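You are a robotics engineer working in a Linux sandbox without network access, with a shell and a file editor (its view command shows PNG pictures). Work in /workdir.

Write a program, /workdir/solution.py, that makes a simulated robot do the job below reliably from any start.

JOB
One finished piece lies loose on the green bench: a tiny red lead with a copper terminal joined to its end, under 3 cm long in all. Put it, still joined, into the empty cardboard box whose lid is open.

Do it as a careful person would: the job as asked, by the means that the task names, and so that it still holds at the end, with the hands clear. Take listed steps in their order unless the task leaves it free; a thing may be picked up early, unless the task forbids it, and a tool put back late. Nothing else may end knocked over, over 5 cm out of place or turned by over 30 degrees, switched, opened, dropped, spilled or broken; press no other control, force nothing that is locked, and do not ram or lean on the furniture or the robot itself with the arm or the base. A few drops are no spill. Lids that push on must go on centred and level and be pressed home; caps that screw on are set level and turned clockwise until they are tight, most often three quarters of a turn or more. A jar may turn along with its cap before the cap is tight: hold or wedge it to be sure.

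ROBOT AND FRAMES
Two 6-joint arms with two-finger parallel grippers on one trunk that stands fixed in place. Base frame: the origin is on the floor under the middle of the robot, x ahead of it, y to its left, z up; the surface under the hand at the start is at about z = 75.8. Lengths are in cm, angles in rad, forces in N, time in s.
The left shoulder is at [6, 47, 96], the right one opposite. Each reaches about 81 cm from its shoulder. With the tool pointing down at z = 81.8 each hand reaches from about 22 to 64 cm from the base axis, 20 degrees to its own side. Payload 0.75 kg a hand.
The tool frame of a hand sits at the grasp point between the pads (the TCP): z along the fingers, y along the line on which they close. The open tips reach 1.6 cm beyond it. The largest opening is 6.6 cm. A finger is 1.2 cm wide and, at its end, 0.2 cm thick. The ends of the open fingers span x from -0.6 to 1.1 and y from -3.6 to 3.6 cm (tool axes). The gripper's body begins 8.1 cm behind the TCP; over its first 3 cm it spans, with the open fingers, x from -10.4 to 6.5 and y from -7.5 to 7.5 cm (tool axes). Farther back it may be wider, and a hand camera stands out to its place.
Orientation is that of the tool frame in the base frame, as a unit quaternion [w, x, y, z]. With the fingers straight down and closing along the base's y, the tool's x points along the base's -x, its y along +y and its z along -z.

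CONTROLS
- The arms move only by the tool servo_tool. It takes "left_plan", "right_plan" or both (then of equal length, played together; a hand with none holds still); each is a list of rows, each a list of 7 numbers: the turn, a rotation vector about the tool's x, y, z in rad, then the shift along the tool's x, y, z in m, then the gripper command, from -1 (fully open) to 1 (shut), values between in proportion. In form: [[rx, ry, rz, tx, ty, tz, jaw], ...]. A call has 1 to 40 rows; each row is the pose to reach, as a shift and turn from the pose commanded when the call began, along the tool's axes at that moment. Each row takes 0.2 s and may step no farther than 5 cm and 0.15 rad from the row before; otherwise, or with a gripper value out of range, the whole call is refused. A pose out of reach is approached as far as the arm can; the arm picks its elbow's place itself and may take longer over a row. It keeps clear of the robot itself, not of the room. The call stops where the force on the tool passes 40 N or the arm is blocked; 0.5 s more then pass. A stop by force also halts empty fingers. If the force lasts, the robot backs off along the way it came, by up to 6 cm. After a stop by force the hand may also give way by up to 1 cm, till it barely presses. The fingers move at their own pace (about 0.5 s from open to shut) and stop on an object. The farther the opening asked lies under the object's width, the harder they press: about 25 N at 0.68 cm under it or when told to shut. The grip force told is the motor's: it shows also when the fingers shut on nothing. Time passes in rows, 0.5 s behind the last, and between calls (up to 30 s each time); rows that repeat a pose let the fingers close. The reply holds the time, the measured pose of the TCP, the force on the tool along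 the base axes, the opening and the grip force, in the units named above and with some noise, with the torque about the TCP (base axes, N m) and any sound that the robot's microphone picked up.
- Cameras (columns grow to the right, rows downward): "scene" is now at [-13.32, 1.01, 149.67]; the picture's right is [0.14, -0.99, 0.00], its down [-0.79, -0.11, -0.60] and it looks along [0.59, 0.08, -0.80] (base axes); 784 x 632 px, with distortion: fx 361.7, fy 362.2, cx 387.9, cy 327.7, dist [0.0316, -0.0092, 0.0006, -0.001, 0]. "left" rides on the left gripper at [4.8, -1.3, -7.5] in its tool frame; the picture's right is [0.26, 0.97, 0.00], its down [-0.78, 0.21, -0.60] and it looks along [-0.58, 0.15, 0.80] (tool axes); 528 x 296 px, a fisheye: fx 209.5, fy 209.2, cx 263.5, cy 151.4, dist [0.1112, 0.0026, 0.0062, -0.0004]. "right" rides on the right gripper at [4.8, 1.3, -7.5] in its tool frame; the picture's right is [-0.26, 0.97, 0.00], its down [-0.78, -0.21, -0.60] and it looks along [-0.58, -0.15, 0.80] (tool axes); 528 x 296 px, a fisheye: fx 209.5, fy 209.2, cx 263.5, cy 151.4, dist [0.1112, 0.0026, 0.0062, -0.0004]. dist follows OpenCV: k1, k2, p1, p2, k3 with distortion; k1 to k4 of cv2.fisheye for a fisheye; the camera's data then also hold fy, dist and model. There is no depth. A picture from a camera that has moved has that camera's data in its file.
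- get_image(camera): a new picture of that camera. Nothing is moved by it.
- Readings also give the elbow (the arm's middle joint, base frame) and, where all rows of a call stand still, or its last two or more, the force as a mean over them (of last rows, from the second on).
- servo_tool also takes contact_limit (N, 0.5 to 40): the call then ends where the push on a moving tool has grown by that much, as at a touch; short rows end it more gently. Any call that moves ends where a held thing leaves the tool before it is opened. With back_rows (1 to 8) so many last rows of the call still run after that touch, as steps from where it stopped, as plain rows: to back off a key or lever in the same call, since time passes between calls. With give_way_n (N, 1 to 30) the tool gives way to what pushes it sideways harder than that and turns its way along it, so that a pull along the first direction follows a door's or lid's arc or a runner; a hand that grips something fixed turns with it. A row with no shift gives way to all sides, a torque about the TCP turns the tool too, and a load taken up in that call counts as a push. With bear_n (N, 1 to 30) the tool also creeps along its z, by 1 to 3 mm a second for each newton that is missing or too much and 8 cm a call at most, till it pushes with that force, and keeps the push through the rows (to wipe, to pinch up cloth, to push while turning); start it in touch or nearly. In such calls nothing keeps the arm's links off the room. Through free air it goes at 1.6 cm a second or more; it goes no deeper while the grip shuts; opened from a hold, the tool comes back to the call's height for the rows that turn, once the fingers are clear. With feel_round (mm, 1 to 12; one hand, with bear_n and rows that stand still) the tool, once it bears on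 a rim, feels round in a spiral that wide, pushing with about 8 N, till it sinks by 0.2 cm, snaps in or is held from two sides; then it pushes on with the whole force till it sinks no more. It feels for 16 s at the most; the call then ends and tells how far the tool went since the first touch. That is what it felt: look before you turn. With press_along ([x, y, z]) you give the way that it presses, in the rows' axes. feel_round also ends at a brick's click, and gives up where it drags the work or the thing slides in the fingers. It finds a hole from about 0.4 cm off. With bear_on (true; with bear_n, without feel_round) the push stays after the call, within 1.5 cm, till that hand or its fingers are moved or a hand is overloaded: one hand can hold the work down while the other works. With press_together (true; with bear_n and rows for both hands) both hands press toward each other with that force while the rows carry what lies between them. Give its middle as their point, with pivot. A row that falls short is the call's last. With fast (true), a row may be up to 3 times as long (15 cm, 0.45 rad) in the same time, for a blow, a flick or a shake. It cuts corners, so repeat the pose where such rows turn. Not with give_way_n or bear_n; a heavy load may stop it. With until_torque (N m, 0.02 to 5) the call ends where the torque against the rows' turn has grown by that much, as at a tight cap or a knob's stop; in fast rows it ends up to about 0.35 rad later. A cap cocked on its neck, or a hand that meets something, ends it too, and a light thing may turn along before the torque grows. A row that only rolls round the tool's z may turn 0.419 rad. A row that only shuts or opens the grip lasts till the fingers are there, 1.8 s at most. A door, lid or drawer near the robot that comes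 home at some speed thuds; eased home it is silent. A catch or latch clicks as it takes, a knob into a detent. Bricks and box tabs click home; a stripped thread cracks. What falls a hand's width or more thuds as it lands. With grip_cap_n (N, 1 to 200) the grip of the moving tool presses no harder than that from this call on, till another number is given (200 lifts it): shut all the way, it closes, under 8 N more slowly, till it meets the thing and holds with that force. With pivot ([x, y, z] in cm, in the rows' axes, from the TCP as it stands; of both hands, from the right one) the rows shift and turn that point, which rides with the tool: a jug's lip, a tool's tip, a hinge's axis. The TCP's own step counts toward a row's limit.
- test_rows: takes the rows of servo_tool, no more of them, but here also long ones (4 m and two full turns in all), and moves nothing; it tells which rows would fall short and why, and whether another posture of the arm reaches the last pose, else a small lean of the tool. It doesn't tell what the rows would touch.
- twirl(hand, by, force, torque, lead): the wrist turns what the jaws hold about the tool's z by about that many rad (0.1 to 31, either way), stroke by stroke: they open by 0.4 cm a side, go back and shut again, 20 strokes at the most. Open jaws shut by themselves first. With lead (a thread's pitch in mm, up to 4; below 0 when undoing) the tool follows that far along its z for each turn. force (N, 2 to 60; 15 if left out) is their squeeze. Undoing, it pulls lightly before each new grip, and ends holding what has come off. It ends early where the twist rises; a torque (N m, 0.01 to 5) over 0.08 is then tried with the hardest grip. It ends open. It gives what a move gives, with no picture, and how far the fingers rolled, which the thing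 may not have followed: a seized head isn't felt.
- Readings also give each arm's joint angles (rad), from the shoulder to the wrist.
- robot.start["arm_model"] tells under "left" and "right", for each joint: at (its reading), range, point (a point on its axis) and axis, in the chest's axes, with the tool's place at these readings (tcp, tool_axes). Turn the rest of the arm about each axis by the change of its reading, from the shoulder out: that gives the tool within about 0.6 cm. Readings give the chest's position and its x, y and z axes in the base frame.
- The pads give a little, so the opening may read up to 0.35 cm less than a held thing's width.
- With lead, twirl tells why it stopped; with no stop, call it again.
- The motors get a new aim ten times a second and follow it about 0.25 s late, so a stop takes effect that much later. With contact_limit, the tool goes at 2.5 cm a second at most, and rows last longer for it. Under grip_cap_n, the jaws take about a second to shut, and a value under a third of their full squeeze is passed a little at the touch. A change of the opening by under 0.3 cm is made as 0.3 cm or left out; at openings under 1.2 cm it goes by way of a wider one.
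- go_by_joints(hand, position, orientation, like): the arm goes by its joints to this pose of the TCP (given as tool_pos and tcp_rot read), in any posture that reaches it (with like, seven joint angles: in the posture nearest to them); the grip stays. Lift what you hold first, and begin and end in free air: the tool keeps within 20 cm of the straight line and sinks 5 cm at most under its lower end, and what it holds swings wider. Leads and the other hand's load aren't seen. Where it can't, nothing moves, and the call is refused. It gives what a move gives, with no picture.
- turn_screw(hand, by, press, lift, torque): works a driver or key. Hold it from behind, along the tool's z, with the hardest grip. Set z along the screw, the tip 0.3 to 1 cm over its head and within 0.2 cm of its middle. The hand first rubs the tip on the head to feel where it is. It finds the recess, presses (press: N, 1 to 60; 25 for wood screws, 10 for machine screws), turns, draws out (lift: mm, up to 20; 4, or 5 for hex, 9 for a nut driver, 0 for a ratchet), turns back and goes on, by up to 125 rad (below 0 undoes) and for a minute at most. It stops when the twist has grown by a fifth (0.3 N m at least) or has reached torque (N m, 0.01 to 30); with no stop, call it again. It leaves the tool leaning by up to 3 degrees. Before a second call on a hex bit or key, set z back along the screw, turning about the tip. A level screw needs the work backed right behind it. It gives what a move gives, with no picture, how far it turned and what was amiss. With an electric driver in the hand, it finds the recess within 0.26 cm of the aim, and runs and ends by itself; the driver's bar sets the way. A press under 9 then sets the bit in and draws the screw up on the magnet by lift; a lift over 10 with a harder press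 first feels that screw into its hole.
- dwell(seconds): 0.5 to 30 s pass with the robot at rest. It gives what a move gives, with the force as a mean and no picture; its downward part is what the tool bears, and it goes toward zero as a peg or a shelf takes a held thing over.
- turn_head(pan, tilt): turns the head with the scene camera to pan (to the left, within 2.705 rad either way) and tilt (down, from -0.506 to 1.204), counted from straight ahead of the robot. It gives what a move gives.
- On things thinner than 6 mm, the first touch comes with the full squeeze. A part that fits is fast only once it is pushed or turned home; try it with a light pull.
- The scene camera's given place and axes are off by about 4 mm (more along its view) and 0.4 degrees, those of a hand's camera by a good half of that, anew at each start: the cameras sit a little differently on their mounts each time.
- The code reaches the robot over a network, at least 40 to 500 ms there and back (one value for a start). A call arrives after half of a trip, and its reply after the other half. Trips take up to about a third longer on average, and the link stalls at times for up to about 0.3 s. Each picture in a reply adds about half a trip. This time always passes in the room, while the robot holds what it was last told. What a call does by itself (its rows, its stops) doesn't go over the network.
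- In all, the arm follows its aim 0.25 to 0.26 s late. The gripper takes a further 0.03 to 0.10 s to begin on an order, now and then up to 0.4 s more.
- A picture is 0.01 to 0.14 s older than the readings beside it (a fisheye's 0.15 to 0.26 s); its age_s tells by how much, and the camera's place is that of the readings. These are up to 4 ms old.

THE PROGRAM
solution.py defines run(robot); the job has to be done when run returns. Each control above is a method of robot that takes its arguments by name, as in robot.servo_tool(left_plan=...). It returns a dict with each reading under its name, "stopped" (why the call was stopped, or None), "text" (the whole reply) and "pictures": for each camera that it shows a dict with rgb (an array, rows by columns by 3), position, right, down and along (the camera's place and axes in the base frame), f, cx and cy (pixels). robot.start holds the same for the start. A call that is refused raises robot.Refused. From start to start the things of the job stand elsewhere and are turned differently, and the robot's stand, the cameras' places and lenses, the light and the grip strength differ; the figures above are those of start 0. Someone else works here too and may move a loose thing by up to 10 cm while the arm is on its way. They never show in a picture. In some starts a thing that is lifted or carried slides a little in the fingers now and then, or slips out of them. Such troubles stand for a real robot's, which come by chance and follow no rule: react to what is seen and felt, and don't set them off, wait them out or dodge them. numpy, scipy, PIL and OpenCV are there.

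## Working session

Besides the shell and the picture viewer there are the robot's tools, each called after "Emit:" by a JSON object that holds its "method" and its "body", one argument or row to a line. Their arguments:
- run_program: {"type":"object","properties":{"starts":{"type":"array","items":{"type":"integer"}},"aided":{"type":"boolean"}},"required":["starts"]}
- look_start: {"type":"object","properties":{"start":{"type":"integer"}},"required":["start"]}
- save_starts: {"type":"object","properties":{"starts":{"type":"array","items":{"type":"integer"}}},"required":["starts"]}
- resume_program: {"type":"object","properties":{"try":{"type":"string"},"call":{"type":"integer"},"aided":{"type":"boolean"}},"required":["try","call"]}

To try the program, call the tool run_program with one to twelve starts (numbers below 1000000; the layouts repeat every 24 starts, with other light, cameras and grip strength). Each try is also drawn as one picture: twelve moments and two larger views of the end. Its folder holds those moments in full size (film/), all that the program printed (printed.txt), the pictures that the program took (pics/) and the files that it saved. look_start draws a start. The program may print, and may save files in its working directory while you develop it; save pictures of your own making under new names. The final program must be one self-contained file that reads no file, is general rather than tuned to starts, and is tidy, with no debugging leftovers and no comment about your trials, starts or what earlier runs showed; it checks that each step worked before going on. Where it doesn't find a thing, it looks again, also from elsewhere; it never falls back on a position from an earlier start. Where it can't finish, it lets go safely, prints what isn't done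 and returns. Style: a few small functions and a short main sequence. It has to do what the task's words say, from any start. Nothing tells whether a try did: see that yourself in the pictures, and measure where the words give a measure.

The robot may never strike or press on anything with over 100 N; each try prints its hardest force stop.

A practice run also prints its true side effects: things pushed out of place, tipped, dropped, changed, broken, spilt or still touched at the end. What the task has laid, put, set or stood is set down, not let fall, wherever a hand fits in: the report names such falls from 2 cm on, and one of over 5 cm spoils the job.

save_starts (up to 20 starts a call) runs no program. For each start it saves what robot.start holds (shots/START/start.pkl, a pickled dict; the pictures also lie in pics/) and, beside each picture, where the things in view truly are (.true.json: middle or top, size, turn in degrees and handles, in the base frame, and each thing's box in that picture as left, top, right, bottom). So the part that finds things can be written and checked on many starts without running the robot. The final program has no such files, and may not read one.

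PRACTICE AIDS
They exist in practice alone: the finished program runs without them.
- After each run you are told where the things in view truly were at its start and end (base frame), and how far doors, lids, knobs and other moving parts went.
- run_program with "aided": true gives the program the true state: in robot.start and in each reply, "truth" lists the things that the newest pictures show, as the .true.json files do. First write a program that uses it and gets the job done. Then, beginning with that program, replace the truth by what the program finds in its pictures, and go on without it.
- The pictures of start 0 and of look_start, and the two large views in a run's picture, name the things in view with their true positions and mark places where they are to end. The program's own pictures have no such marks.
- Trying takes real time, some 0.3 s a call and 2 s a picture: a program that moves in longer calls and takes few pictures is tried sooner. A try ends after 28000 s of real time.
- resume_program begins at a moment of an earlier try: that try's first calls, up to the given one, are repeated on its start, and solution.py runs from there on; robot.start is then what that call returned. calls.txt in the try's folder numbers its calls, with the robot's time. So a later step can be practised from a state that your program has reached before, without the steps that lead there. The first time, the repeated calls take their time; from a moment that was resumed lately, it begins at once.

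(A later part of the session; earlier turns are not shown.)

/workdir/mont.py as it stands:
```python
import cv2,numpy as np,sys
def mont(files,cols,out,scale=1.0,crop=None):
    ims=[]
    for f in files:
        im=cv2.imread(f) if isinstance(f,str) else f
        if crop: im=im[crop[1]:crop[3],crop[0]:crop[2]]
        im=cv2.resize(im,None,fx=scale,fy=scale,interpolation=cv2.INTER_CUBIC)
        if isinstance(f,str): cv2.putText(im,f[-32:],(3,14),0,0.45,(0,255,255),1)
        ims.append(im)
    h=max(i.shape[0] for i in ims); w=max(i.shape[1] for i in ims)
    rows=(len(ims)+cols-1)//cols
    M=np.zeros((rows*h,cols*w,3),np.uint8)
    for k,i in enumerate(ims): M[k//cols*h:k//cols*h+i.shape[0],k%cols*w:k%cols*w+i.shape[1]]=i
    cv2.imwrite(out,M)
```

```bash
cd /workdir && for d in runs/030_*; do echo == $d; cat $d/lines.txt; done; ls runs | sed 's/_start.*//' | uniq -c | tr '\n' ' '; cat runs/030_start14/texts.txt | head -40
```

```text
== runs/030_start14
0 f0.00 l n2 at -0.14/-0.13 sk -1 dip 9 side -4 F 10>10 ease [0. 0. 0.] close [-0.18  0.05 -0.06] 1.33/1.2 1.12/3.2 0.68/1.8 0.25/15.5 tilt 87>89 bend (0, 0.0) z 78.6 |-|-|-|-
1 f0.30 l n1 at -0.22/0.03 sk -2 dip 8 side -3 F 9>4 ease [-0.1  -0.03  0.02] close [-0.27 -0.07 -0.03] 1.44/0.1 0.97/2.2 0.43/0.0 0.00/17.8 tilt 87>None bend None z 0 |-|thud, thud|-|-
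unseen
lost
== runs/030_start17
0 f0.00 r n1 at -0.31/-0.04 sk 0 dip 6 side 3 F 8>8 ease [0. 0. 0.] close [-0.25 -0.13 -0.02] 1.40/1.3 0.79/1.1 0.58/0.0 0.36/8.1 tilt 87>87 bend (0, -1.0) z 79.4 |-|-|-|-
1 f0.30 r n1 at -0.27/-0.09 sk -1 dip 7 side 4 F 6>1 ease [-0.08 -0.1   0.05] close [-0.22 -0.19  0.1 ] 1.44/0.0 1.15/0.0 0.43/0.1 0.29/8.3 tilt 87>88 bend (0, -1.0) z 79.2 |-|-|-|-
2 f0.55 r n1 at -0.26/-0.01 sk 0 dip 5 side -4 F 8>-3 ease [0.   0.03 0.01] close [-0.04  0.07  0.1 ] 1.40/0.1 1.08/0.0 0.43/0.0 0.29/8.1 tilt 87>90 bend (0, 1.0) z 79.1 |-|-|-|-
3 f0.00 r n1 at -0.28/-0.11 sk 2 dip 7 side -0 F 8>8 ease [0. 0. 0.] close [-0.05 -0.26 -0.  ] 1.30/0.2 0.97/0.1 0.32/0.6 0.29/8.3 tilt 89>89 bend (0, 0.0) z 79.1 |-|-|-|-
4 f0.30 r n1 at -0.18/-0.20 sk -3 dip 8 side 4 F 9>2 ease [0.01 0.01 0.  ] close [-0.03 -0.06  0.01] 1.40/0.0 1.12/0.0 0.50/0.0 0.29/8.4 tilt 89>90 bend (0, 0.0) z 79.1 |-|-|-|-
5 f0.55 r n1 at -0.41/-0.07 sk -2 dip 5 side 4 F 8>-0 ease [-0.03 -0.05  0.03] close [-0.19 -0.23  0.13] 1.37/0.0 1.04/0.0 0.50/0.0 0.29/8.4 tilt 89>90 bend (-2, 20.0) z 79.2 |-|-|-|pop
== runs/030_start24
0 f0.00 l n1 at -0.23/-0.04 sk -4 dip 8 side -5 F 9>9 ease [0. 0. 0.] close [-0.2   0.04 -0.06] 1.43/1.7 0.94/3.1 0.48/0.1 0.27/8.3 tilt 87>106 bend (0, 1.0) z 79.1 |-|-|-|-
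1 f0.30 l n3 at -0.36/-0.14 sk -2 dip 9 side -4 F 8>3 ease [-0.07  0.02  0.02] close [-0.19  0.13 -0.02] 1.28/0.1 0.95/0.0 0.39/1.4 0.36/6.3 tilt 87>89 bend (0, 2.0) z 79.3 |-|-|-|-
2 f0.55 l n3 at -0.20/-0.09 sk -1 dip 8 side -3 F 10>1 ease [-0.13  0.04  0.16] close [-0.19 -0.05 -0.01] 1.28/0.0 0.99/0.0 0.36/0.0 0.27/8.0 tilt 89>89 bend (0, 0.0) z 79.4 |-|-|-|-
3 f0.00 l n5 at -0.23/-0.02 sk -3 dip 8 side -3 F 11>11 ease [0. 0. 0.] close [-0.26 -0.08 -0.04] 1.43/1.8 0.99/2.3 0.42/1.6 0.27/8.7 tilt 89>89 bend (0, 0.0) z 78.6 |-|-|-|-
4 f0.30 l n3 at -0.43/0.14 sk 1 dip 9 side -4 F 10>3 ease [-0.15  0.07  0.01] close [-0.27  0.12 -0.02] 1.28/0.0 0.95/0.2 0.54/0.0 0.27/8.1 tilt 89>90 bend (0, 0.0) z 79.2 |-|-|-|-
5 f0.55 l n5 at -0.46/0.13 sk -3 dip 9 side -4 F 8>1 ease [-0.14  0.07  0.03] close [-0.22  0.1   0.09] 1.28/0.2 0.95/0.1 0.41/0.1 0.27/8.3 tilt 89>89 bend (0, 0.0) z 79.2 |-|-|-|-
6 f0.00 l n1 at -0.33/0.02 sk -3 dip 9 side -4 F 9>9 ease [0. 0. 0.] close [-0.18  0.09 -0.04] 1.39/2.4 1.19/2.2 0.49/0.0 0.27/8.1 tilt 89>90 bend (0, 0.0) z 78.7 |-|-|-|-
7 f0.30 l n2 at -0.41/0.15 sk 1 dip 9 side -3 F 9>8 ease [-0.    0.01  0.01] close [-0.07  0.04 -0.  ] 1.46/0.0 0.94/1.9 0.42/0.1 0.27/8.0 tilt 89>90 bend (-1, 0.0) z 79.1 |-|-|-|-
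8 f0.55 l n1 at -0.40/0.02 sk -1 dip 9 side -3 F 9>-1 ease [-0.03  0.    0.02] close [-0.11  0.04  0.03] 1.33/1.7 1.04/0.0 0.44/0.1 0.27/8.7 tilt 89>90 bend (0, 0.0) z 79.0 |-|-|-|-
== runs/030_start30
0 f0.00 r n1 at -0.14/-0.10 sk 6 dip 5 side 2 F 10>10 ease [0. 0. 0.] close [-0.07  0.26 -0.04] 1.43/3.1 0.98/2.8 0.54/0.4 0.36/7.6 tilt 87>87 bend (0, 0.0) z 78.7 |-|-|-|-
1 f0.30 r n1 at -0.22/0.01 sk 6 dip 5 side 2 F 8>4 ease [-0.01 -0.05  0.02] close [-0.04 -0.25  0.02] 1.26/0.1 0.91/0.1 0.55/0.2 0.35/7.8 tilt 87>87 bend (0, 0.0) z 79.0 |-|-|-|-
2 f0.55 r n1 at -0.25/-0.11 sk 4 dip 9 side 2 F 9>2 ease [-0.    0.01  0.01] close [-0.09  0.08  0.02] 1.19/0.1 1.39/0.1 0.58/0.1 0.28/7.4 tilt 89>89 bend (0, 0.0) z 79.1 |-|-|-|-
3 f0.00 r n1 at -0.31/-0.31 sk 6 dip 5 side 3 F 10>10 ease [0. 0. 0.] close [-0.01 -0.08 -0.02] 1.39/3.0 1.15/3.6 0.82/0.1 0.28/7.7 tilt 89>90 bend (0, 0.0) z 78.4 |-|-|-|-
4 f0.30 r n1 at -0.24/-0.13 sk 7 dip 5 side 4 F 10>4 ease [ 0.01 -0.04  0.01] close [ 0.03 -0.26 -0.04] 1.30/0.1 1.00/0.8 0.40/0.1 0.28/7.6 tilt 90>89 bend (0, 0.0) z 79.4 |-|-|-|-
5 f0.55 r n1 at -0.19/-0.24 sk 2 dip 5 side 4 F 9>1 ease [-0.03 -0.12  0.05] close [-0.26 -0.44  0.29] 1.26/0.0 0.94/0.0 0.41/0.0 0.00/12.9 tilt 89>89 bend (0, 0.0) z 76.2 |-|-|-|-
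6 f0.00 r n1 at -0.37/-0.34 sk 6 dip 5 side 6 F 10>10 ease [0. 0. 0.] close [-0.1   0.04 -0.08] 1.46/3.1 1.09/2.8 0.64/1.7 0.28/7.4 tilt 89>90 bend (0, 0.0) z 78.6 |-|-|-|-
7 f0.30 r n1 at -0.40/-0.22 sk -4 dip 5 side 7 F 9>2 ease [-0.05 -0.13  0.03] close [-0.09 -0.21 -0.05] 1.30/0.1 0.98/0.1 0.37/0.4 0.28/8.2 tilt 89>90 bend (0, 0.0) z 79.5 |-|-|-|-
8 f0.55 r n1 at -0.43/-0.25 sk -1 dip 5 side 7 F 9>1 ease [-0.05 -0.07  0.02] close [-0.11 -0.25  0.27] 1.28/0.2 0.96/0.0 0.46/0.1 0.00/11.4 tilt 89>89 bend (0, 0.0) z 76.2 |-|-|-|-
== runs/030_start35
0 f0.00 r n1 at -0.29/-0.04 sk -2 dip 7 side 0 F 9>9 ease [0. 0. 0.] close [-0.06 -0.06  0.  ] 1.44/1.0 0.86/1.5 0.46/0.0 0.35/7.8 tilt 87>87 bend (0, -1.0) z 79.2 |-|-|-|-
1 f0.30 r n1 at -0.29/0.01 sk -2 dip 7 side -2 F 9>1 ease [-0.01  0.03  0.01] close [-0.09  0.11 -0.02] 1.31/0.0 1.02/0.1 0.45/0.1 0.35/8.0 tilt 87>88 bend (0, 0.0) z 79.1 |-|-|-|-
2 f0.55 r n1 at -0.32/0.14 sk -2 dip 7 side -4 F 8>-1 ease [0.   0.   0.02] close [-0.08  0.13  0.03] 1.34/0.0 0.94/0.0 0.53/0.0 0.35/8.8 tilt 87>87 bend (0, 0.0) z 79.0 |-|-|-|-
3 f0.00 r n1 at -0.24/0.12 sk -0 dip 4 side -0 F 8>8 ease [0. 0. 0.] close [-0.09 -0.22  0.01] 1.30/0.1 0.98/0.0 0.40/2.0 0.35/7.5 tilt 87>88 bend (0, 0.0) z 79.1 |-|-|-|-
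4 f0.30 r n1 at -0.33/0.03 sk 5 dip 10 side 0 F 10>3 ease [-0.    0.04  0.02] close [-0.04  0.15  0.04] 1.38/0.3 0.94/0.0 0.51/0.1 0.35/8.8 tilt 87>87 bend (0, 0.0) z 79.2 |-|-|-|-
5 f0.55 r n1 at -0.40/-0.02 sk 3 dip 7 side 0 F 7>-2 ease [-0.01  0.12  0.04] close [-0.02  0.1   0.07] 1.36/0.2 0.98/0.1 0.40/2.0 0.35/8.0 tilt 87>89 bend (0, 1.0) z 79.0 |-|-|-|-
6 f0.00 r n1 at -0.40/0.01 sk -2 dip 6 side -2 F 8>8 ease [0. 0. 0.] close [-0.07  0.06 -0.05] 1.31/0.8 1.02/0.5 0.46/0.8 0.00/14.2 tilt 87>None bend None z 4.8 |-|pop, thud, thud|-|-
      1 003       1 004       3 005       3 006       6 007       3 008       4 009       6 010       6 011       1 012       1 013       1 014       1 015       1 016       5 017       5 018       5 019      12 020       1 021       1 022       1 023       1 024       6 025      12 026      12 027       8 028       8 029       5 030 time: 32.5
left_tool_pos: [38.49, -6.65, 78.21]
left_tcp_rot: [0.1, 0.034, 0.993, -0.056]
left_force: [-13.1, 20.9, 9.1]
left_mean force: [-14.28, 24.44, 6.3]
left_moment: [0.38, 0.12, 0.07]
left_finger_gap: 2.02
left_grasp_force: 0.4
left_joint angles: [1.063, 1.101, 0.0, 0.691, -0.124, 1.15, 1.033]
left_elbow: [20.31, 21.29, 104.31]
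right_tool_pos: [23.44, -40.99, 107.31]
right_tcp_rot: [0.001, 0.002, 1.0, 0.004]
right_force: [2.9, 1.5, 0.3]
right_mean force: [3.18, 1.05, 0.74]
right_moment: [0.0, 0.04, 0.0]
right_finger_gap: 1.94
right_grasp_force: 0.0
right_joint angles: [0.323, -0.581, 0.0, 2.053, 0.009, 1.667, 0.326]
right_elbow: [-4.9, -50.7, 124.29]
left joints allow a turn about the tool's z of: [4.014, -1.92]
chest position: [-0.0, -0.01, 96.0]
chest axes: [[1.0, 0.0, 0.0001], [0.0, 1.0, 0.0], [-0.0001, 0.0, 1.0]]
head pan, tilt: [0.0, 0.949]

time: 44.8
left_tool_pos: [37.9, -5.84, 78.17]
left_tcp_rot: [0.1, 0.035, 0.993, -0.047]
left_force: [-9.2, 14.9, 9.5]
left_mean force: [-12.73, 21.26, 7.62]
left_moment: [0.35, 0.23, 0.09]
left_finger_gap: 2.05
left_grasp_force: 1.5
left_joint angles: [1.068, 1.058, 0.0, 0.777, -0.134, 1.124, 1.044]
left_elbow: [20.01, 21.48, 105.5]
right_tool_pos: [23.42, -41.0, 107.33]
right_tcp_rot: [0.002, 0.002, 1.0, 0.004]
right_force: [1.9, 0.8, 0.2]
right_mean force: [2.27, 0.73, 0.34]
right_moment: [-0.03, 0.03, -0.05]
right_finger_gap: 1.94
```

```bash
cd /workdir && ls; for r in 018 019 020 021 022 023 024 025; do for d in runs/${r}_*; do [ -f $d/lines.txt ] && echo "$d $(wc -l < $d/lines.txt)"; done; done | tr '\n' ';'; cat shots/0/*.true.json 2>/dev/null | head -5; ls shots/0 shots/0/pics; cat shots/0/pics/*scene.true.json
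```

```text
boxm.py
chk.py
core.py
core_v1.py
core_v2.py
core_v3.py
core_v4.py
core_v5.py
core_v6.py
debug_tail.py
exp2_tail.py
exp3_tail.py
exp4_tail.py
exp5_tail.py
exp_grip_tail.py
explore_head.py
geo.py
mont.py
part_piece.py
part_plan.py
part_vision.py
pics
plan1.py
plan2.py
plan5.py
runs
shots
solution.py
start0
summ.py
t1.py
t2.py
t3.out
t3.py
t4.pkl
t4.py
t5.py
t6.py
t7.py
t8.py
t9.py
t_box.py
t_calls.py
t_dbg.py
t_fp.py
t_h.py
t_inbox.py
t_piece.py
t_plan.py
t_plan2.py
t_scene.py
t_tip.py
v
v1.py
v_exp.py
v_log.py
vis.py
runs/025_start11 20;runs/025_start21 1;runs/025_start25 18;runs/025_start31 18;runs/025_start35 18;runs/025_start7 18;shots/0:
pics
start.pkl

shots/0/pics:
000_left.json
000_left.png
000_left.true.json
000_right.json
000_right.png
000_right.true.json
000_scene.json
000_scene.png
000_scene.true.json
{"time_s": 0.0, "things": [{"name": "joined copper terminal", "centre": [37.0, -5.0, 76.3], "size": [0.5, 0.3, 1.1], "yaw": 0.0, "tilt": 87, "foot_top_z": [76.0, 76.5]}, {"name": "packing box", "centre": [42.7, 19.5, 79.2], "size": [9.0, 15.0, 6.5], "yaw": -12.0, "tilt": 0, "foot_top_z": [76.0, 82.5], "box": [304, 280, 376, 337]}, {"name": "packing box lid", "centre": [45.6, 33.5, 86.4], "handles": [[46.9, 39.5, 89.9]], "moves": "turns", "axis": [-0.98, 0.2, 0.0], "pivot": [44.2, 26.8, 82.5], "now": 150.0, "shut_open": [0.0, 150.0], "box": [247, 245, 320, 305]}, {"name": "joined red lead", "centre": [38.1, -4.9, 76.2], "size": [0.3, 0.5, 1.8], "yaw": 0.0, "tilt": 87, "foot_top_z": [76.0, 76.4]}, {"name": "power bank", "centre": [35.5, 37.0, 77.1], "size": [9.5, 5.0, 2.2], "yaw": -98.0, "tilt": 0, "foot_top_z": [76.0, 78.2], "box": [244, 315, 288, 342]}, {"name": "used blue glove", "centre": [46.7, 47.0, 81.3], "corners": [[51.4, 46.1, 82.8], [47.8, 50.7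, 80.0], [41.9, 46.9, 81.1], [44.2, 42.6, 82.7]], "top_z": 85.3, "box": [227, 260, 251, 284]}, {"name": "teal scrap pail", "centre": [46.4, 47.4, 81.3], "size": [12.7, 12.4, 10.6], "yaw": -90.0, "tilt": 0, "foot_top_z": [76.0, 86.5], "box": [202, 247, 261, 307]}, {"name": "earphone cord", "centre": [46.1, 36.2, 76.1], "corners": [[54.9, 30.0, 76.2], [39.4, 44.8, 76.3], [39.4, 44.8, 76.3], [54.0, 29.9, 76.2]], "top_z": 76.3, "box": [243, 296, 293, 315]}, {"name": "earphone", "centre": [39.3, 46.2, 76.7], "size": [2.8, 1.3, 1.3], "yaw": -85.0, "tilt": 1, "foot_top_z": [76.0, 77.3], "box": [230, 311, 243, 316]}, {"name": "tea bottle cap", "centre": [53.3, 60.7, 93.3], "size": [7.8, 7.8, 1.8], "yaw": -162.0, "tilt": 0, "foot_top_z": [92.4, 94.2], "box": [159, 206, 197, 233]}, {"name": "parts scale tare button", "centre": [58.4, 5.5, 77.9], "handles": [[58.4, 5.5, 78.1]], "moves": "slides", "axis": [0.0, 0.0, -1.0], "now": -0.0, "shut_open": [0.0, 0.2], "box": [400, 272, 407, 276]}]}
```

```bash
cd /workdir && for d in runs/025_*; do echo == $d; cut -c1-210 $d/lines.txt; done; cat exp4_tail.py | sed -n 20,100p; cat plan2.py
```

```text
== runs/025_start11
0 a r n1 at -0.44/-0.14 skew 178 dip 22 side -0 gap 0.25 F 14 tilt0 87 tilt 93 bend (0, 0.0) z 79.3 |-|-|-|-
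1 b r n1 at -0.29/-0.09 skew 163 dip 15 side 4 gap 0.25 F 17 tilt0 87 tilt 91 bend (0, 0.0) z 79.4 |-|-|-|-
2 c r n1 at -0.33/-0.14 skew -180 dip 21 side 0 gap 0.28 F 9 tilt0 87 tilt 88 bend (0, -1.0) z 79.2 |-|-|-|-
3 b r n1 at -0.23/-0.13 skew -168 dip 12 side -2 gap 0.30 F 16 tilt0 87 tilt 96 bend (0, 0.0) z 79.4 |-|-|-|-
4 b r n1 at -0.21/-0.20 skew 178 dip 25 side 1 gap 0.25 F 14 tilt0 87 tilt 96 bend (0, 0.0) z 79.5 |-|-|-|-
5 c r n1 at -0.28/-0.15 skew 167 dip 20 side 5 gap 0.00 F 19 tilt0 87 tilt 87 bend (0, 0.0) z 76.3 |-|STOP  the force on the tool passed its limit |-|-
6 c r n1 at -0.47/-0.03 skew -170 dip 12 side -3 gap 0.28 F 9 tilt0 87 tilt 91 bend (0, 1.0) z 79.3 |-|-|-|-
7 a r n1 at -0.15/-0.08 skew -167 dip 13 side -3 gap 0.28 F 8 tilt0 89 tilt 92 bend (0, 0.0) z 79.3 |-|-|-|-
8 c r n1 at -0.27/-0.13 skew 174 dip 16 side 2 gap 0.28 F 8 tilt0 89 tilt 89 bend (0, 0.0) z 79.1 |-|-|-|-
9 a r n1 at -0.32/-0.11 skew 174 dip 13 side 1 gap 0.30 F 8 tilt0 89 tilt 89 bend (0, 0.0) z 79.3 |-|-|-|-
10 a r n1 at -0.45/0.01 skew 175 dip 21 side 2 gap 0.28 F 10 tilt0 89 tilt 89 bend (0, 0.0) z 79.1 |-|-|-|-
11 b r n1 at -0.23/-0.13 skew -167 dip 12 side -3 gap 0.28 F 8 tilt0 89 tilt 89 bend (0, 0.0) z 79.3 |-|-|-|-
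close_in failed after 0 touches
12 c r n1 at -0.33/0.10 skew -171 dip 20 side -5 gap 0.28 F 9 tilt0 89 tilt 105 bend (0, 0.0) z 79.4 |-|STOP  the force on the tool passed its limit |-|-
close_in failed after 0 touches
close_in failed after 0 touches
13 b r n1 at -0.41/-0.06 skew -170 dip 19 side -3 gap 0.25 F 14 tilt0 89 tilt 92 bend (0, 0.0) z 79.2 |-|-|-|-
14 b r n1 at -0.42/0.06 skew 168 dip 21 side 5 gap 0.23 F 18 tilt0 89 tilt 89 bend (0, 0.0) z 79.0 |-|STOP  the force on the tool passed its limit |-|-
close_in failed after 0 touches
close_in failed after 0 touches
== runs/025_start21
0 c r n2 at -0.34/0.16 skew 172 dip 17 side 3 gap 0.28 F 10 tilt0 87 tilt 97 bend (4, 0.0) z 79.5 |-|-|-|pop
== runs/025_start25
0 c r n1 at -0.25/-0.19 skew -174 dip 24 side -3 gap 0.24 F 8 tilt0 87 tilt 90 bend (0, 0.0) z 79.3 |-|-|-|-
1 c r n1 at -0.33/-0.08 skew -177 dip 21 side -1 gap 0.26 F 9 tilt0 87 tilt 87 bend (0, 0.0) z 79.2 |-|-|-|-
2 a r n1 at -0.30/-0.15 skew 168 dip 25 side 6 gap 0.22 F 8 tilt0 87 tilt 90 bend (0, 0.0) z 76.3 |-|-|STOP  the held thing left the tool; the comma|-
3 b r n1 at -0.39/-0.03 skew -165 dip 16 side -4 gap 0.26 F 9 tilt0 90 tilt 89 bend (0, -1.0) z 79.5 |-|-|-|-
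4 c r n3 at -0.38/-0.15 skew -173 dip 24 side -3 gap 0.26 F 9 tilt0 87 tilt 88 bend (0, 0.0) z 79.2 |-|-|-|-
5 b r n1 at -0.26/0.04 skew -164 dip 23 side -5 gap 0.26 F 7 tilt0 87 tilt 89 bend (0, 1.0) z 79.1 |-|-|-|-
6 b r n1 at -0.42/-0.05 skew 179 dip 25 side 1 gap 0.26 F 11 tilt0 87 tilt 87 bend (0, 0.0) z 79.2 |-|-|-|-
7 c r n1 at -0.35/0.04 skew -174 dip 20 side -2 gap 0.29 F 8 tilt0 87 tilt 87 bend (0, 0.0) z 79.2 |-|-|-|-
8 b r n1 at -0.29/-0.00 skew 178 dip 24 side 1 gap 0.29 F 9 tilt0 87 tilt 86 bend (0, 0.0) z 79.3 |-|-|-|-
9 b r n1 at -0.31/0.04 skew -165 dip 24 side -6 gap 0.26 F 9 tilt0 87 tilt 89 bend (0, 0.0) z 79.1 |-|STOP  the force on the tool passed its limit |-|-
10 a r n2 at -0.39/0.03 skew -170 dip 24 side -2 gap 0.29 F 8 tilt0 89 tilt 97 bend (0, 0.0) z 79.6 |-|-|-|-
11 b r n1 at -0.35/-0.17 skew 175 dip 19 side 2 gap 0.26 F 10 tilt0 87 tilt 87 bend (0, 0.0) z 79.3 |-|-|-|-
12 b r n1 at -0.20/-0.01 skew 177 dip 24 side 1 gap 0.29 F 8 tilt0 87 tilt 87 bend (0, 0.0) z 79.2 |-|-|-|-
13 c r n1 at -0.44/-0.18 skew 176 dip 20 side 2 gap 0.29 F 9 tilt0 87 tilt 86 bend (0, 0.0) z 79.4 |-|-|-|-
14 c r n2 at -0.17/0.03 skew -174 dip 14 side -1 gap 0.26 F 9 tilt0 87 tilt 88 bend (0, 0.0) z 79.6 |-|-|-|-
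15 c r n1 at -0.36/0.21 skew -172 dip 12 side -2 gap 0.34 F 8 tilt0 87 tilt 86 bend (0, 0.0) z 79.3 |-|-|-|-
16 a r n1 at -0.23/0.10 skew 168 dip 21 side 4 gap 0.26 F 9 tilt0 87 tilt 89 bend (0, 2.0) z 79.3 |-|-|-|-
17 c r n2 at -0.20/-0.02 skew 167 dip 13 side 3 gap 0.26 F 8 tilt0 87 tilt 87 bend (0, 0.0) z 79.4 |-|-|-|-
== runs/025_start31
0 a r n1 at -0.33/-0.22 skew -172 dip 16 side -1 gap 0.25 F 15 tilt0 87 tilt 89 bend (0, 1.0) z 79.2 |-|-|-|-
1 c r n1 at -0.30/-0.30 skew -171 dip 20 side -3 gap 0.27 F 10 tilt0 87 tilt 88 bend (0, 0.0) z 79.1 |-|-|-|-
2 c r n1 at -0.36/-0.02 skew 176 dip 13 side 1 gap 0.34 F 9 tilt0 87 tilt 87 bend (0, -1.0) z 79.4 |-|-|-|-
3 c r n1 at -0.41/-0.29 skew -179 dip 15 side 0 gap 0.27 F 10 tilt0 87 tilt 95 bend (0, -1.0) z 79.5 |-|-|-|-
4 a r n1 at -0.33/-0.18 skew 175 dip 16 side 2 gap 0.25 F 15 tilt0 87 tilt 95 bend (0, 0.0) z 79.5 |-|-|-|-
5 c r n1 at -0.18/-0.25 skew 175 dip 25 side 3 gap 0.27 F 10 tilt0 87 tilt 91 bend (0, -1.0) z 79.2 |-|-|-|-
6 b r n1 at -0.46/-0.24 skew 175 dip 13 side 2 gap 0.25 F 16 tilt0 87 tilt 96 bend (0, 1.0) z 79.5 |-|-|-|-
7 c r n1 at -0.16/0.04 skew -168 dip 17 side -4 gap 0.27 F 9 tilt0 87 tilt 89 bend (0, 1.0) z 79.4 |-|-|-|-
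8 b r n1 at -0.21/-0.02 skew 178 dip 13 side 1 gap 0.27 F 10 tilt0 89 tilt 89 bend (0, 0.0) z 79.2 |-|-|-|-
9 a r n1 at -0.18/-0.31 skew 173 dip 17 side 4 gap 0.27 F 10 tilt0 89 tilt 89 bend (0, 0.0) z 79.2 |-|-|-|-
10 b r n2 at -0.20/0.00 skew -176 dip 14 side -1 gap 0.29 F 6 tilt0 89 tilt 89 bend (0, 0.0) z 79.2 |-|-|-|-
11 b r n1 at -0.23/0.00 skew -179 dip 16 side 0 gap 0.25 F 13 tilt0 89 tilt 89 bend (0, 0.0) z 79.2 |-|-|-|-
12 a r n1 at -0.40/-0.12 skew 173 dip 12 side 2 gap 0.27 F 8 tilt0 89 tilt 92 bend (0, 0.0) z 79.4 |-|-|-|-
unseen
moved
moved
moved
moved
== runs/025_start35
0 a r n2 at -0.24/0.08 skew -175 dip 19 side -1 gap 0.24 F 18 tilt0 87 tilt 89 bend (0, 1.0) z 79.4 |-|-|-|-
1 a r n1 at -0.28/-0.14 skew 175 dip 18 side 3 gap 0.26 F 16 tilt0 89 tilt 93 bend (0, 0.0) z 79.2 |-|-|-|-
2 c r n1 at -0.23/-0.19 skew 171 dip 19 side 3 gap 0.29 F 9 tilt0 89 tilt 89 bend (0, 0.0) z 79.2 |-|-|-|-
3 c r n1 at -0.39/-0.02 skew -168 dip 18 side -4 gap 0.29 F 8 tilt0 89 tilt 89 bend (0, 0.0) z 79.3 |-|-|-|-
4 b r n2 at -0.46/-0.02 skew -177 dip 24 side 1 gap 0.30 F 5 tilt0 89 tilt 91 bend (0, 0.0) z 79.2 |-|-|-|-
5 a r n2 at -0.24/-0.11 skew -159 dip 17 side -5 gap 0.00 F 7 tilt0 89 tilt 89 bend (0, 0.0) z 76.2 |-|-|-|-
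6 a r n1 at -0.45/-0.22 skew -180 dip 19 side -0 gap 0.26 F 15 tilt0 89 tilt 89 bend (0, 0.0) z 79.2 |-|-|-|-
7 c r n1 at -0.37/-0.13 skew 171 dip 16 side 3 gap 0.27 F 9 tilt0 89 tilt 89 bend (0, 0.0) z 79.2 |-|-|-|-
8 b r n1 at -0.43/-0.06 skew -178 dip 22 side 1 gap 0.29 F 8 tilt0 89 tilt 90 bend (0, 0.0) z 79.1 |-|-|-|-
9 c r n1 at -0.38/-0.10 skew 180 dip 15 side 1 gap 0.29 F 9 tilt0 89 tilt 91 bend (0, 0.0) z 79.1 |-|-|-|-
10 a r n3 at -0.36/-0.05 skew 173 dip 16 side 3 gap 0.26 F 16 tilt0 89 tilt 94 bend (0, 0.0) z 79.2 |-|-|-|-
11 b r n3 at -0.26/-0.07 skew -168 dip 12 side -2 gap 0.26 F 13 tilt0 87 tilt 89 bend (0, -1.0) z 79.4 |-|-|-|-
12 b r n2 at -0.16/0.04 skew -164 dip 23 side -6 gap 0.29 F 8 tilt0 87 tilt 90 bend (0, 0.0) z 79.4 |-|-|-|-
13 b r n1 at -0.33/-0.10 skew 172 dip 16 side 4 gap 0.27 F 10 tilt0 89 tilt 100 bend (0, 0.0) z 79.5 |-|-|-|-
14 c r n1 at -0.31/-0.12 skew 172 dip 17 side 2 gap 0.27 F 8 tilt0 89 tilt 89 bend (0, 0.0) z 79.1 |-|-|-|-
15 a r n1 at -0.40/-0.07 skew -179 dip 12 side 1 gap 0.29 F 8 tilt0 89 tilt 89 bend (0, 0.0) z 79.2 |-|-|-|-
unseen
lost
== runs/025_start7
0 b r n2 at -0.48/-0.24 skew 174 dip 15 side 2 gap 0.26 F 13 tilt0 87 tilt 92 bend (0, 1.0) z 79.4 |-|-|-|-
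1 c r n1 at -0.25/-0.02 skew -176 dip 25 side -1 gap 0.26 F 8 tilt0 87 tilt 87 bend (0, 0.0) z 79.2 |-|-|-|-
2 c r n1 at -0.21/-0.16 skew 170 dip 24 side 5 gap 0.30 F 8 tilt0 87 tilt 88 bend (0, -1.0) z 79.4 |-|-|-|-
3 b r n2 at -0.23/-0.09 skew 166 dip 23 side 6 gap 0.22 F 14 tilt0 87 tilt 90 bend (0, 0.0) z 76.3 |-|-|STOP  the held thing left the tool; the comma|-
4 a r n2 at -0.16/0.09 skew 166 dip 16 side 4 gap 0.30 F 8 tilt0 90 tilt 90 bend (0, 17.0) z 78.9 |-|-|-|-
5 a r n1 at -0.18/-0.04 skew 167 dip 22 side 6 gap 0.26 F 8 tilt0 87 tilt 90 bend (0, 1.0) z 78.9 |-|-|-|-
6 a r n1 at -0.27/0.09 skew -177 dip 15 side -1 gap 0.26 F 8 tilt0 87 tilt 87 bend (0, 17.0) z 78.7 |-|-|-|-
7 b r n1 at -0.25/-0.06 skew -173 dip 17 side -1 gap 0.26 F 10 tilt0 87 tilt 89 bend (0, 34.0) z 78.6 |-|-|-|-
8 a r n1 at -0.20/0.04 skew 169 dip 14 side 3 gap 0.30 F 6 tilt0 87 tilt 89 bend (0, 18.0) z 78.8 |-|-|-|-
9 a r n1 at -0.27/-0.06 skew -179 dip 20 side 1 gap 0.30 F 8 tilt0 86 tilt 86 bend (0, 0.0) z 78.6 |-|-|-|-
10 a r n1 at -0.33/0.05 skew 177 dip 14 side 0 gap 0.30 F 8 tilt0 86 tilt 89 bend (0, 0.0) z 78.9 |-|-|-|-
11 a r n2 at -0.25/-0.06 skew -171 dip 21 side -2 gap 0.26 F 9 tilt0 89 tilt 89 bend (0, 0.0) z 78.5 |-|-|-|-
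12 a r n1 at -0.23/0.11 skew 180 dip 19 side 2 gap 0.26 F 10 tilt0 90 tilt 92 bend (0, 0.0) z 78.8 |-|-|-|-
13 a r n1 at -0.31/-0.00 skew -175 dip 5 side 0 gap 0.30 F 9 tilt0 90 tilt 90 bend (0, 0.0) z 78.6 |-|-|-|-
14 a r n1 at -0.28/-0.01 skew -166 dip 17 side -4 gap 0.22 F 8 tilt0 89 tilt 89 bend (0, 57.0) z 78.5 |-|-|-|-
15 a r n1 at -0.32/-0.14 skew -174 dip 13 side -0 gap 0.30 F 6 tilt0 90 tilt 91 bend (0, 0.0) z 78.5 |-|-|-|-
16 c r n1 at -0.39/0.13 skew -176 dip 5 side -0 gap 0.30 F 8 tilt0 90 tilt 90 bend (0, 0.0) z 78.7 |-|-|-|-
17 a r n1 at -0.36/0.15 skew 175 dip 5 side 0 gap 0.26 F 8 tilt0 86 tilt 87 bend (0, 1.0) z 78.7 |-|-|-|-
    def state(s):
        return [(s.truth[n]['tilt'], s.truth[n]['yaw'], s.truth[n]['centre']) if n in s.truth else None for n in ('terminal', 'lead')]

def close_a(arm):
    arm.gap = 0; arm.servo([[0] * 6 + [jaw(g)] for g in (1.15, 0.7, 0, 0, 0)], grip_cap_n=8); arm.set_fingers(0)
def close_b(arm):
    for g in (1.15, 0.7, 0, 0): arm.set_fingers(g)
def close_c(arm):
    for g in (1.3, 0.88, 0.46, 0, 0): arm.set_fingers(g)

def run(robot):
    robot = _Proxy(robot)
    arms = [Arm(robot, side) for side in SHOULDERS]
    rng = np.random.default_rng(int(abs(robot.start['left_tool_pos'][0] * 1000 + robot.start['right_tool_pos'][1] * 100)) + SEED)
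    log = []; lines = []; k = 0
    try:
      for attempt in range(5):
        for arm in arms: park(arm)
        box, piece = survey(robot, None)
        if not piece: lines.append('lost'); return
        arm = min(arms, key=lambda a: plan_grasp(a, piece, box)[1])
        arm.gap = GRASP_GAP
        for height in (17, 11.0, 7.5):
            grasp, _ = plan_grasp(arm, piece, box)
            piece = arm.settle(grasp, height, 1.0) and arm.align_to_piece(piece)
            if not piece: lines.append('moved'); break
        while piece and k < CYCLES:
            closer, skew, dip, side = CHOOSE(rng)
            arm.gap = GRASP_GAP
            piece = find_piece(arm.look(), piece.place, 5, 0.04)
            if not piece: lines.append('unseen'); break
            grasp, _ = plan_grasp(arm, piece, box)
            dirn = yaw_turn(piece.yaw)
            trial = grasp.copy(); trial[3] += skew
            trial[4:] = dip * dirn[:2, 1] + side * dirn[:2, 0]
            if length(arm.wrist(trial)) < 58 and clearance(trial[None], 2, box_shell(box))[0] > 1.8: grasp = trial
            robot.touches = 0
            arm.settle(grasp, 4.0, 1.0)
            piece = arm.align_to_piece(piece)
            seen = piece and close_in(arm, piece, grasp)
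            if not seen: lines.append('close_in failed after %d touches' % robot.touches); break
            pose = arm.pose(); ax = hand_axes(pose); off = (pose[:3] - seen.place) @ yaw_turn(seen.yaw)
            s0, st0 = robot.take(), robot.state()
            closer(arm)
            s1 = robot.take(); g, f = arm.reading('finger_gap'), arm.reading('grasp_force')
            withdraw(arm, BENCH_Z + 3)
            p2 = arm.look(); s2, st2 = robot.take(), robot.state()
            for _ in range(2):
                if arm.pose()[2] > BENCH_Z + 0.9: arm.move(arm.at_height(pose, BENCH_Z + 0.6), step=1.0)
            arm.set_fingers(RELEASE_GAP)
            s3 = robot.take(); arm.gap = GRASP_GAP
            withdraw(arm, BENCH_Z + 5)
            bend = (st2[0][0] - st2[1][0], st2[0][1] - st2[1][1]) if all(st2) else None
            lines.append('%d %s %s n%d at %.2f/%.2f skew %.0f dip %.0f side %.0f gap %.2f F %.0f tilt0 %s tilt %s bend %s z %s |%s|%s|%s|%s' % (k, closer.__name__[-1], arm.side[0], robot.touches, off[0], off[1], np.degrees(wrap(pose[3] - piece.yaw)), -np.degrees(ax[:, 2] @ yaw_turn(seen.yaw)[:, 0]), np.degrees(ax[2, 1]), g, f, st0[1] and st0[1][0], st2[1] and st2[1][0], bend, (st2[0] or st2[1] or [0, 0, [0, 0, 0]])[2][2], s0, s1, s2, s3))
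            k += 1; log.append((lines[-1], p2))
            snd = [x for x in ','.join((s0, s1, s2, s3)).replace(' ', '').split(',') if x in ('pop', 'snap')]
            if snd[-1:] == ['pop']: return
        if k == CYCLES: return
    finally:
        pickle.dump(log, open('log.pkl', 'wb')); open('lines.txt', 'w').write('\n'.join(lines) + '\n'); print(k, 'cycles')
SEED, CYCLES = 1, 18
def CHOOSE(rng):
    return (close_a, close_b, close_c)[rng.integers(3)], rng.uniform(-0.28, 0.28), rng.uniform(0.2, 0.46), 0.0
```

```bash
cd /workdir && ls runs/030_start14 runs/030_start14/pics | head -50; ls -t v | head -30; cat v1.py; cat t7.py
```

```text
runs/030_start14:
calls.txt
film
film.png
lines.txt
log.pkl
pics
printed.txt
solution.py
texts.txt

runs/030_start14/pics:
000_left.json
000_left.png
000_right.json
000_right.png
000_scene.json
000_scene.png
005_scene.json
005_scene.png
008_left.json
008_left.png
010_left.json
010_left.png
012_left.json
012_left.png
014_left.json
014_left.png
016_left.json
016_left.png
018_left.json
018_left.png
019_left.json
019_left.png
026_left.json
026_left.png
028_left.json
028_left.png
033_left.json
033_left.png
034_left.json
034_left.png
038_left.json
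038_left.png
040_left.json
040_left.png
050_left.json
050_left.png
058_left.json
058_left.png
a.png
b.png
c.png
import sys,pickle,cv2,numpy as np
from mont import mont
def crops(run,calls,crop=(195,60,335,190),scale=2.8):
    L=pickle.load(open(f'runs/{run}/log.pkl','rb')); ims=[]
    for n,c,p,t,r in L:
        if n in calls and c in('left','right'):
            im=p['rgb'][...,::-1].copy()
            if crop: im=im[crop[1]:crop[3],crop[0]:crop[2]]
            im=cv2.resize(im,None,fx=scale,fy=scale,interpolation=cv2.INTER_CUBIC)
            im=np.uint8(255*(im/255.)**0.75)
            cv2.putText(im,f'{run} #{n}',(3,14),0,0.5,(0,255,255),1); ims.append(im)
    return ims
if __name__=='__main__':
    ims=[]
    for a in sys.argv[1:]:
        run,calls=a.split(':'); ims+=crops(run,[int(x) for x in calls.split(',')])
    mont(ims,4,'v/a.png')
import glob,re,numpy as np,sys
np.set_printoptions(suppress=True,precision=2)
for d in sorted(sum([glob.glob(f'runs/{r}_*') for r in sys.argv[1:]],[])):
    L=open(d+'/trace.txt').read().split('\n')
    for i,l in enumerate(L):
        if ' close_in(' in l and not l.rstrip().endswith('None') and '0.25)' not in l:
            m=[x for x in L[:i] if 'move_bear_n' in x][-1]
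            goal=np.array(re.search(r', \[(.*?)\]',m).group(1).split(),float); off=np.array(re.search(r'off \[(.*?)\]',m).group(1).split(),float)
            tb=[x for x in L[:i] if 'touch_bench' in x][-1]; al=[x for x in L[:i] if 'align_to_piece' in x][-1]
            e=lambda s:np.array(re.search(r'err \[.*?\] \[(.*?)\]',s).group(1).split(),float)
            p0=(goal+off)[:3]+e(tb)-e(al); F=re.search(r'F \[(.*?)\]',m).group(1)
            yaw=np.radians(float(re.findall(r'yaw (-?\d+)',l)[-1])); A=np.array([[np.cos(yaw),np.sin(yaw),0],[-np.sin(yaw),np.cos(yaw),0],[0,0,1]])
            S=[x for x in L[i:i+14] if 'set_fingers' in x][:5]
            if len(S)<5: continue
            P=[np.array(re.search(r'at \[(.*?)\]',x).group(1).split(),float)[:3] for x in S]
            print(d[5:].ljust(13),'along',np.array([(A@(p-p0))[0] for p in P[:4]]),'side',np.array([(A@(p-p0))[1] for p in P[:4]]),'z %.2f'%(P[3]-p0)[2],' '.join(x.split('gap ')[-1] for x in S[:4]),'POP' if any('SOUND' in x for x in L[i:i+14]) else '')
```

```bash
cd /workdir && python - <<'E'
import cv2,numpy as np,glob
from mont import mont
ims=[]
for f in ['runs/030_start14/pics/016_left.png','runs/030_start14/pics/018_left.png','runs/030_start14/pics/019_left.png','runs/030_start14/pics/028_left.png','runs/030_start14/pics/034_left.png','runs/030_start14/pics/040_left.png','runs/030_start14/pics/050_left.png','runs/030_start14/pics/058_left.png']:
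    im=cv2.imread(f)[50:190,180:350]
    im=cv2.resize(im,None,fx=2.8,fy=2.8,interpolation=cv2.INTER_CUBIC); im=np.uint8(255*(im/255.)**0.75)
    cv2.putText(im,f[-12:],(3,14),0,0.5,(0,255,255),1); ims.append(im)
mont(ims,4,'v/a.png')
E
cat runs/030_start14/calls.txt | cut -c1-150 | sed -n 14,60p
```

```text
14 22.2 s servo_tool
15 22.6 s get_image
16 23.2 s get_image
17 24.8 s servo_tool
18 26.1 s servo_tool
19 27.3 s servo_tool
20 28.7 s servo_tool
21 29.2 s get_image
22 32.5 s servo_tool
23 33.0 s get_image
24 34.3 s servo_tool
25 36.0 s servo_tool
26 37.3 s servo_tool
27 37.7 s get_image
28 38.3 s get_image
29 39.8 s servo_tool
30 41.1 s servo_tool
31 41.5 s get_image
32 44.8 s servo_tool
33 45.2 s get_image
34 47.1 s servo_tool
35 48.5 s servo_tool
36 50.0 s servo_tool
37 51.5 s servo_tool
38 52.9 s servo_tool
39 54.0 s servo_tool
40 55.7 s servo_tool
41 56.0 s get_image
42 57.9 s servo_tool
43 59.6 s servo_tool
44 60.9 s servo_tool
45 62.1 s servo_tool
46 64.1 s servo_tool
47 64.6 s get_image
48 66.3 s servo_tool
49 66.7 s get_image
50 68.3 s servo_tool
51 69.6 s servo_tool
52 70.0 s get_image
53 70.6 s get_image
54 72.1 s servo_tool
55 72.5 s get_image
56 75.8 s servo_tool
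57 76.3 s get_image
58 77.6 s servo_tool
59 79.1 s servo_tool
60 80.4 s servo_tool
```

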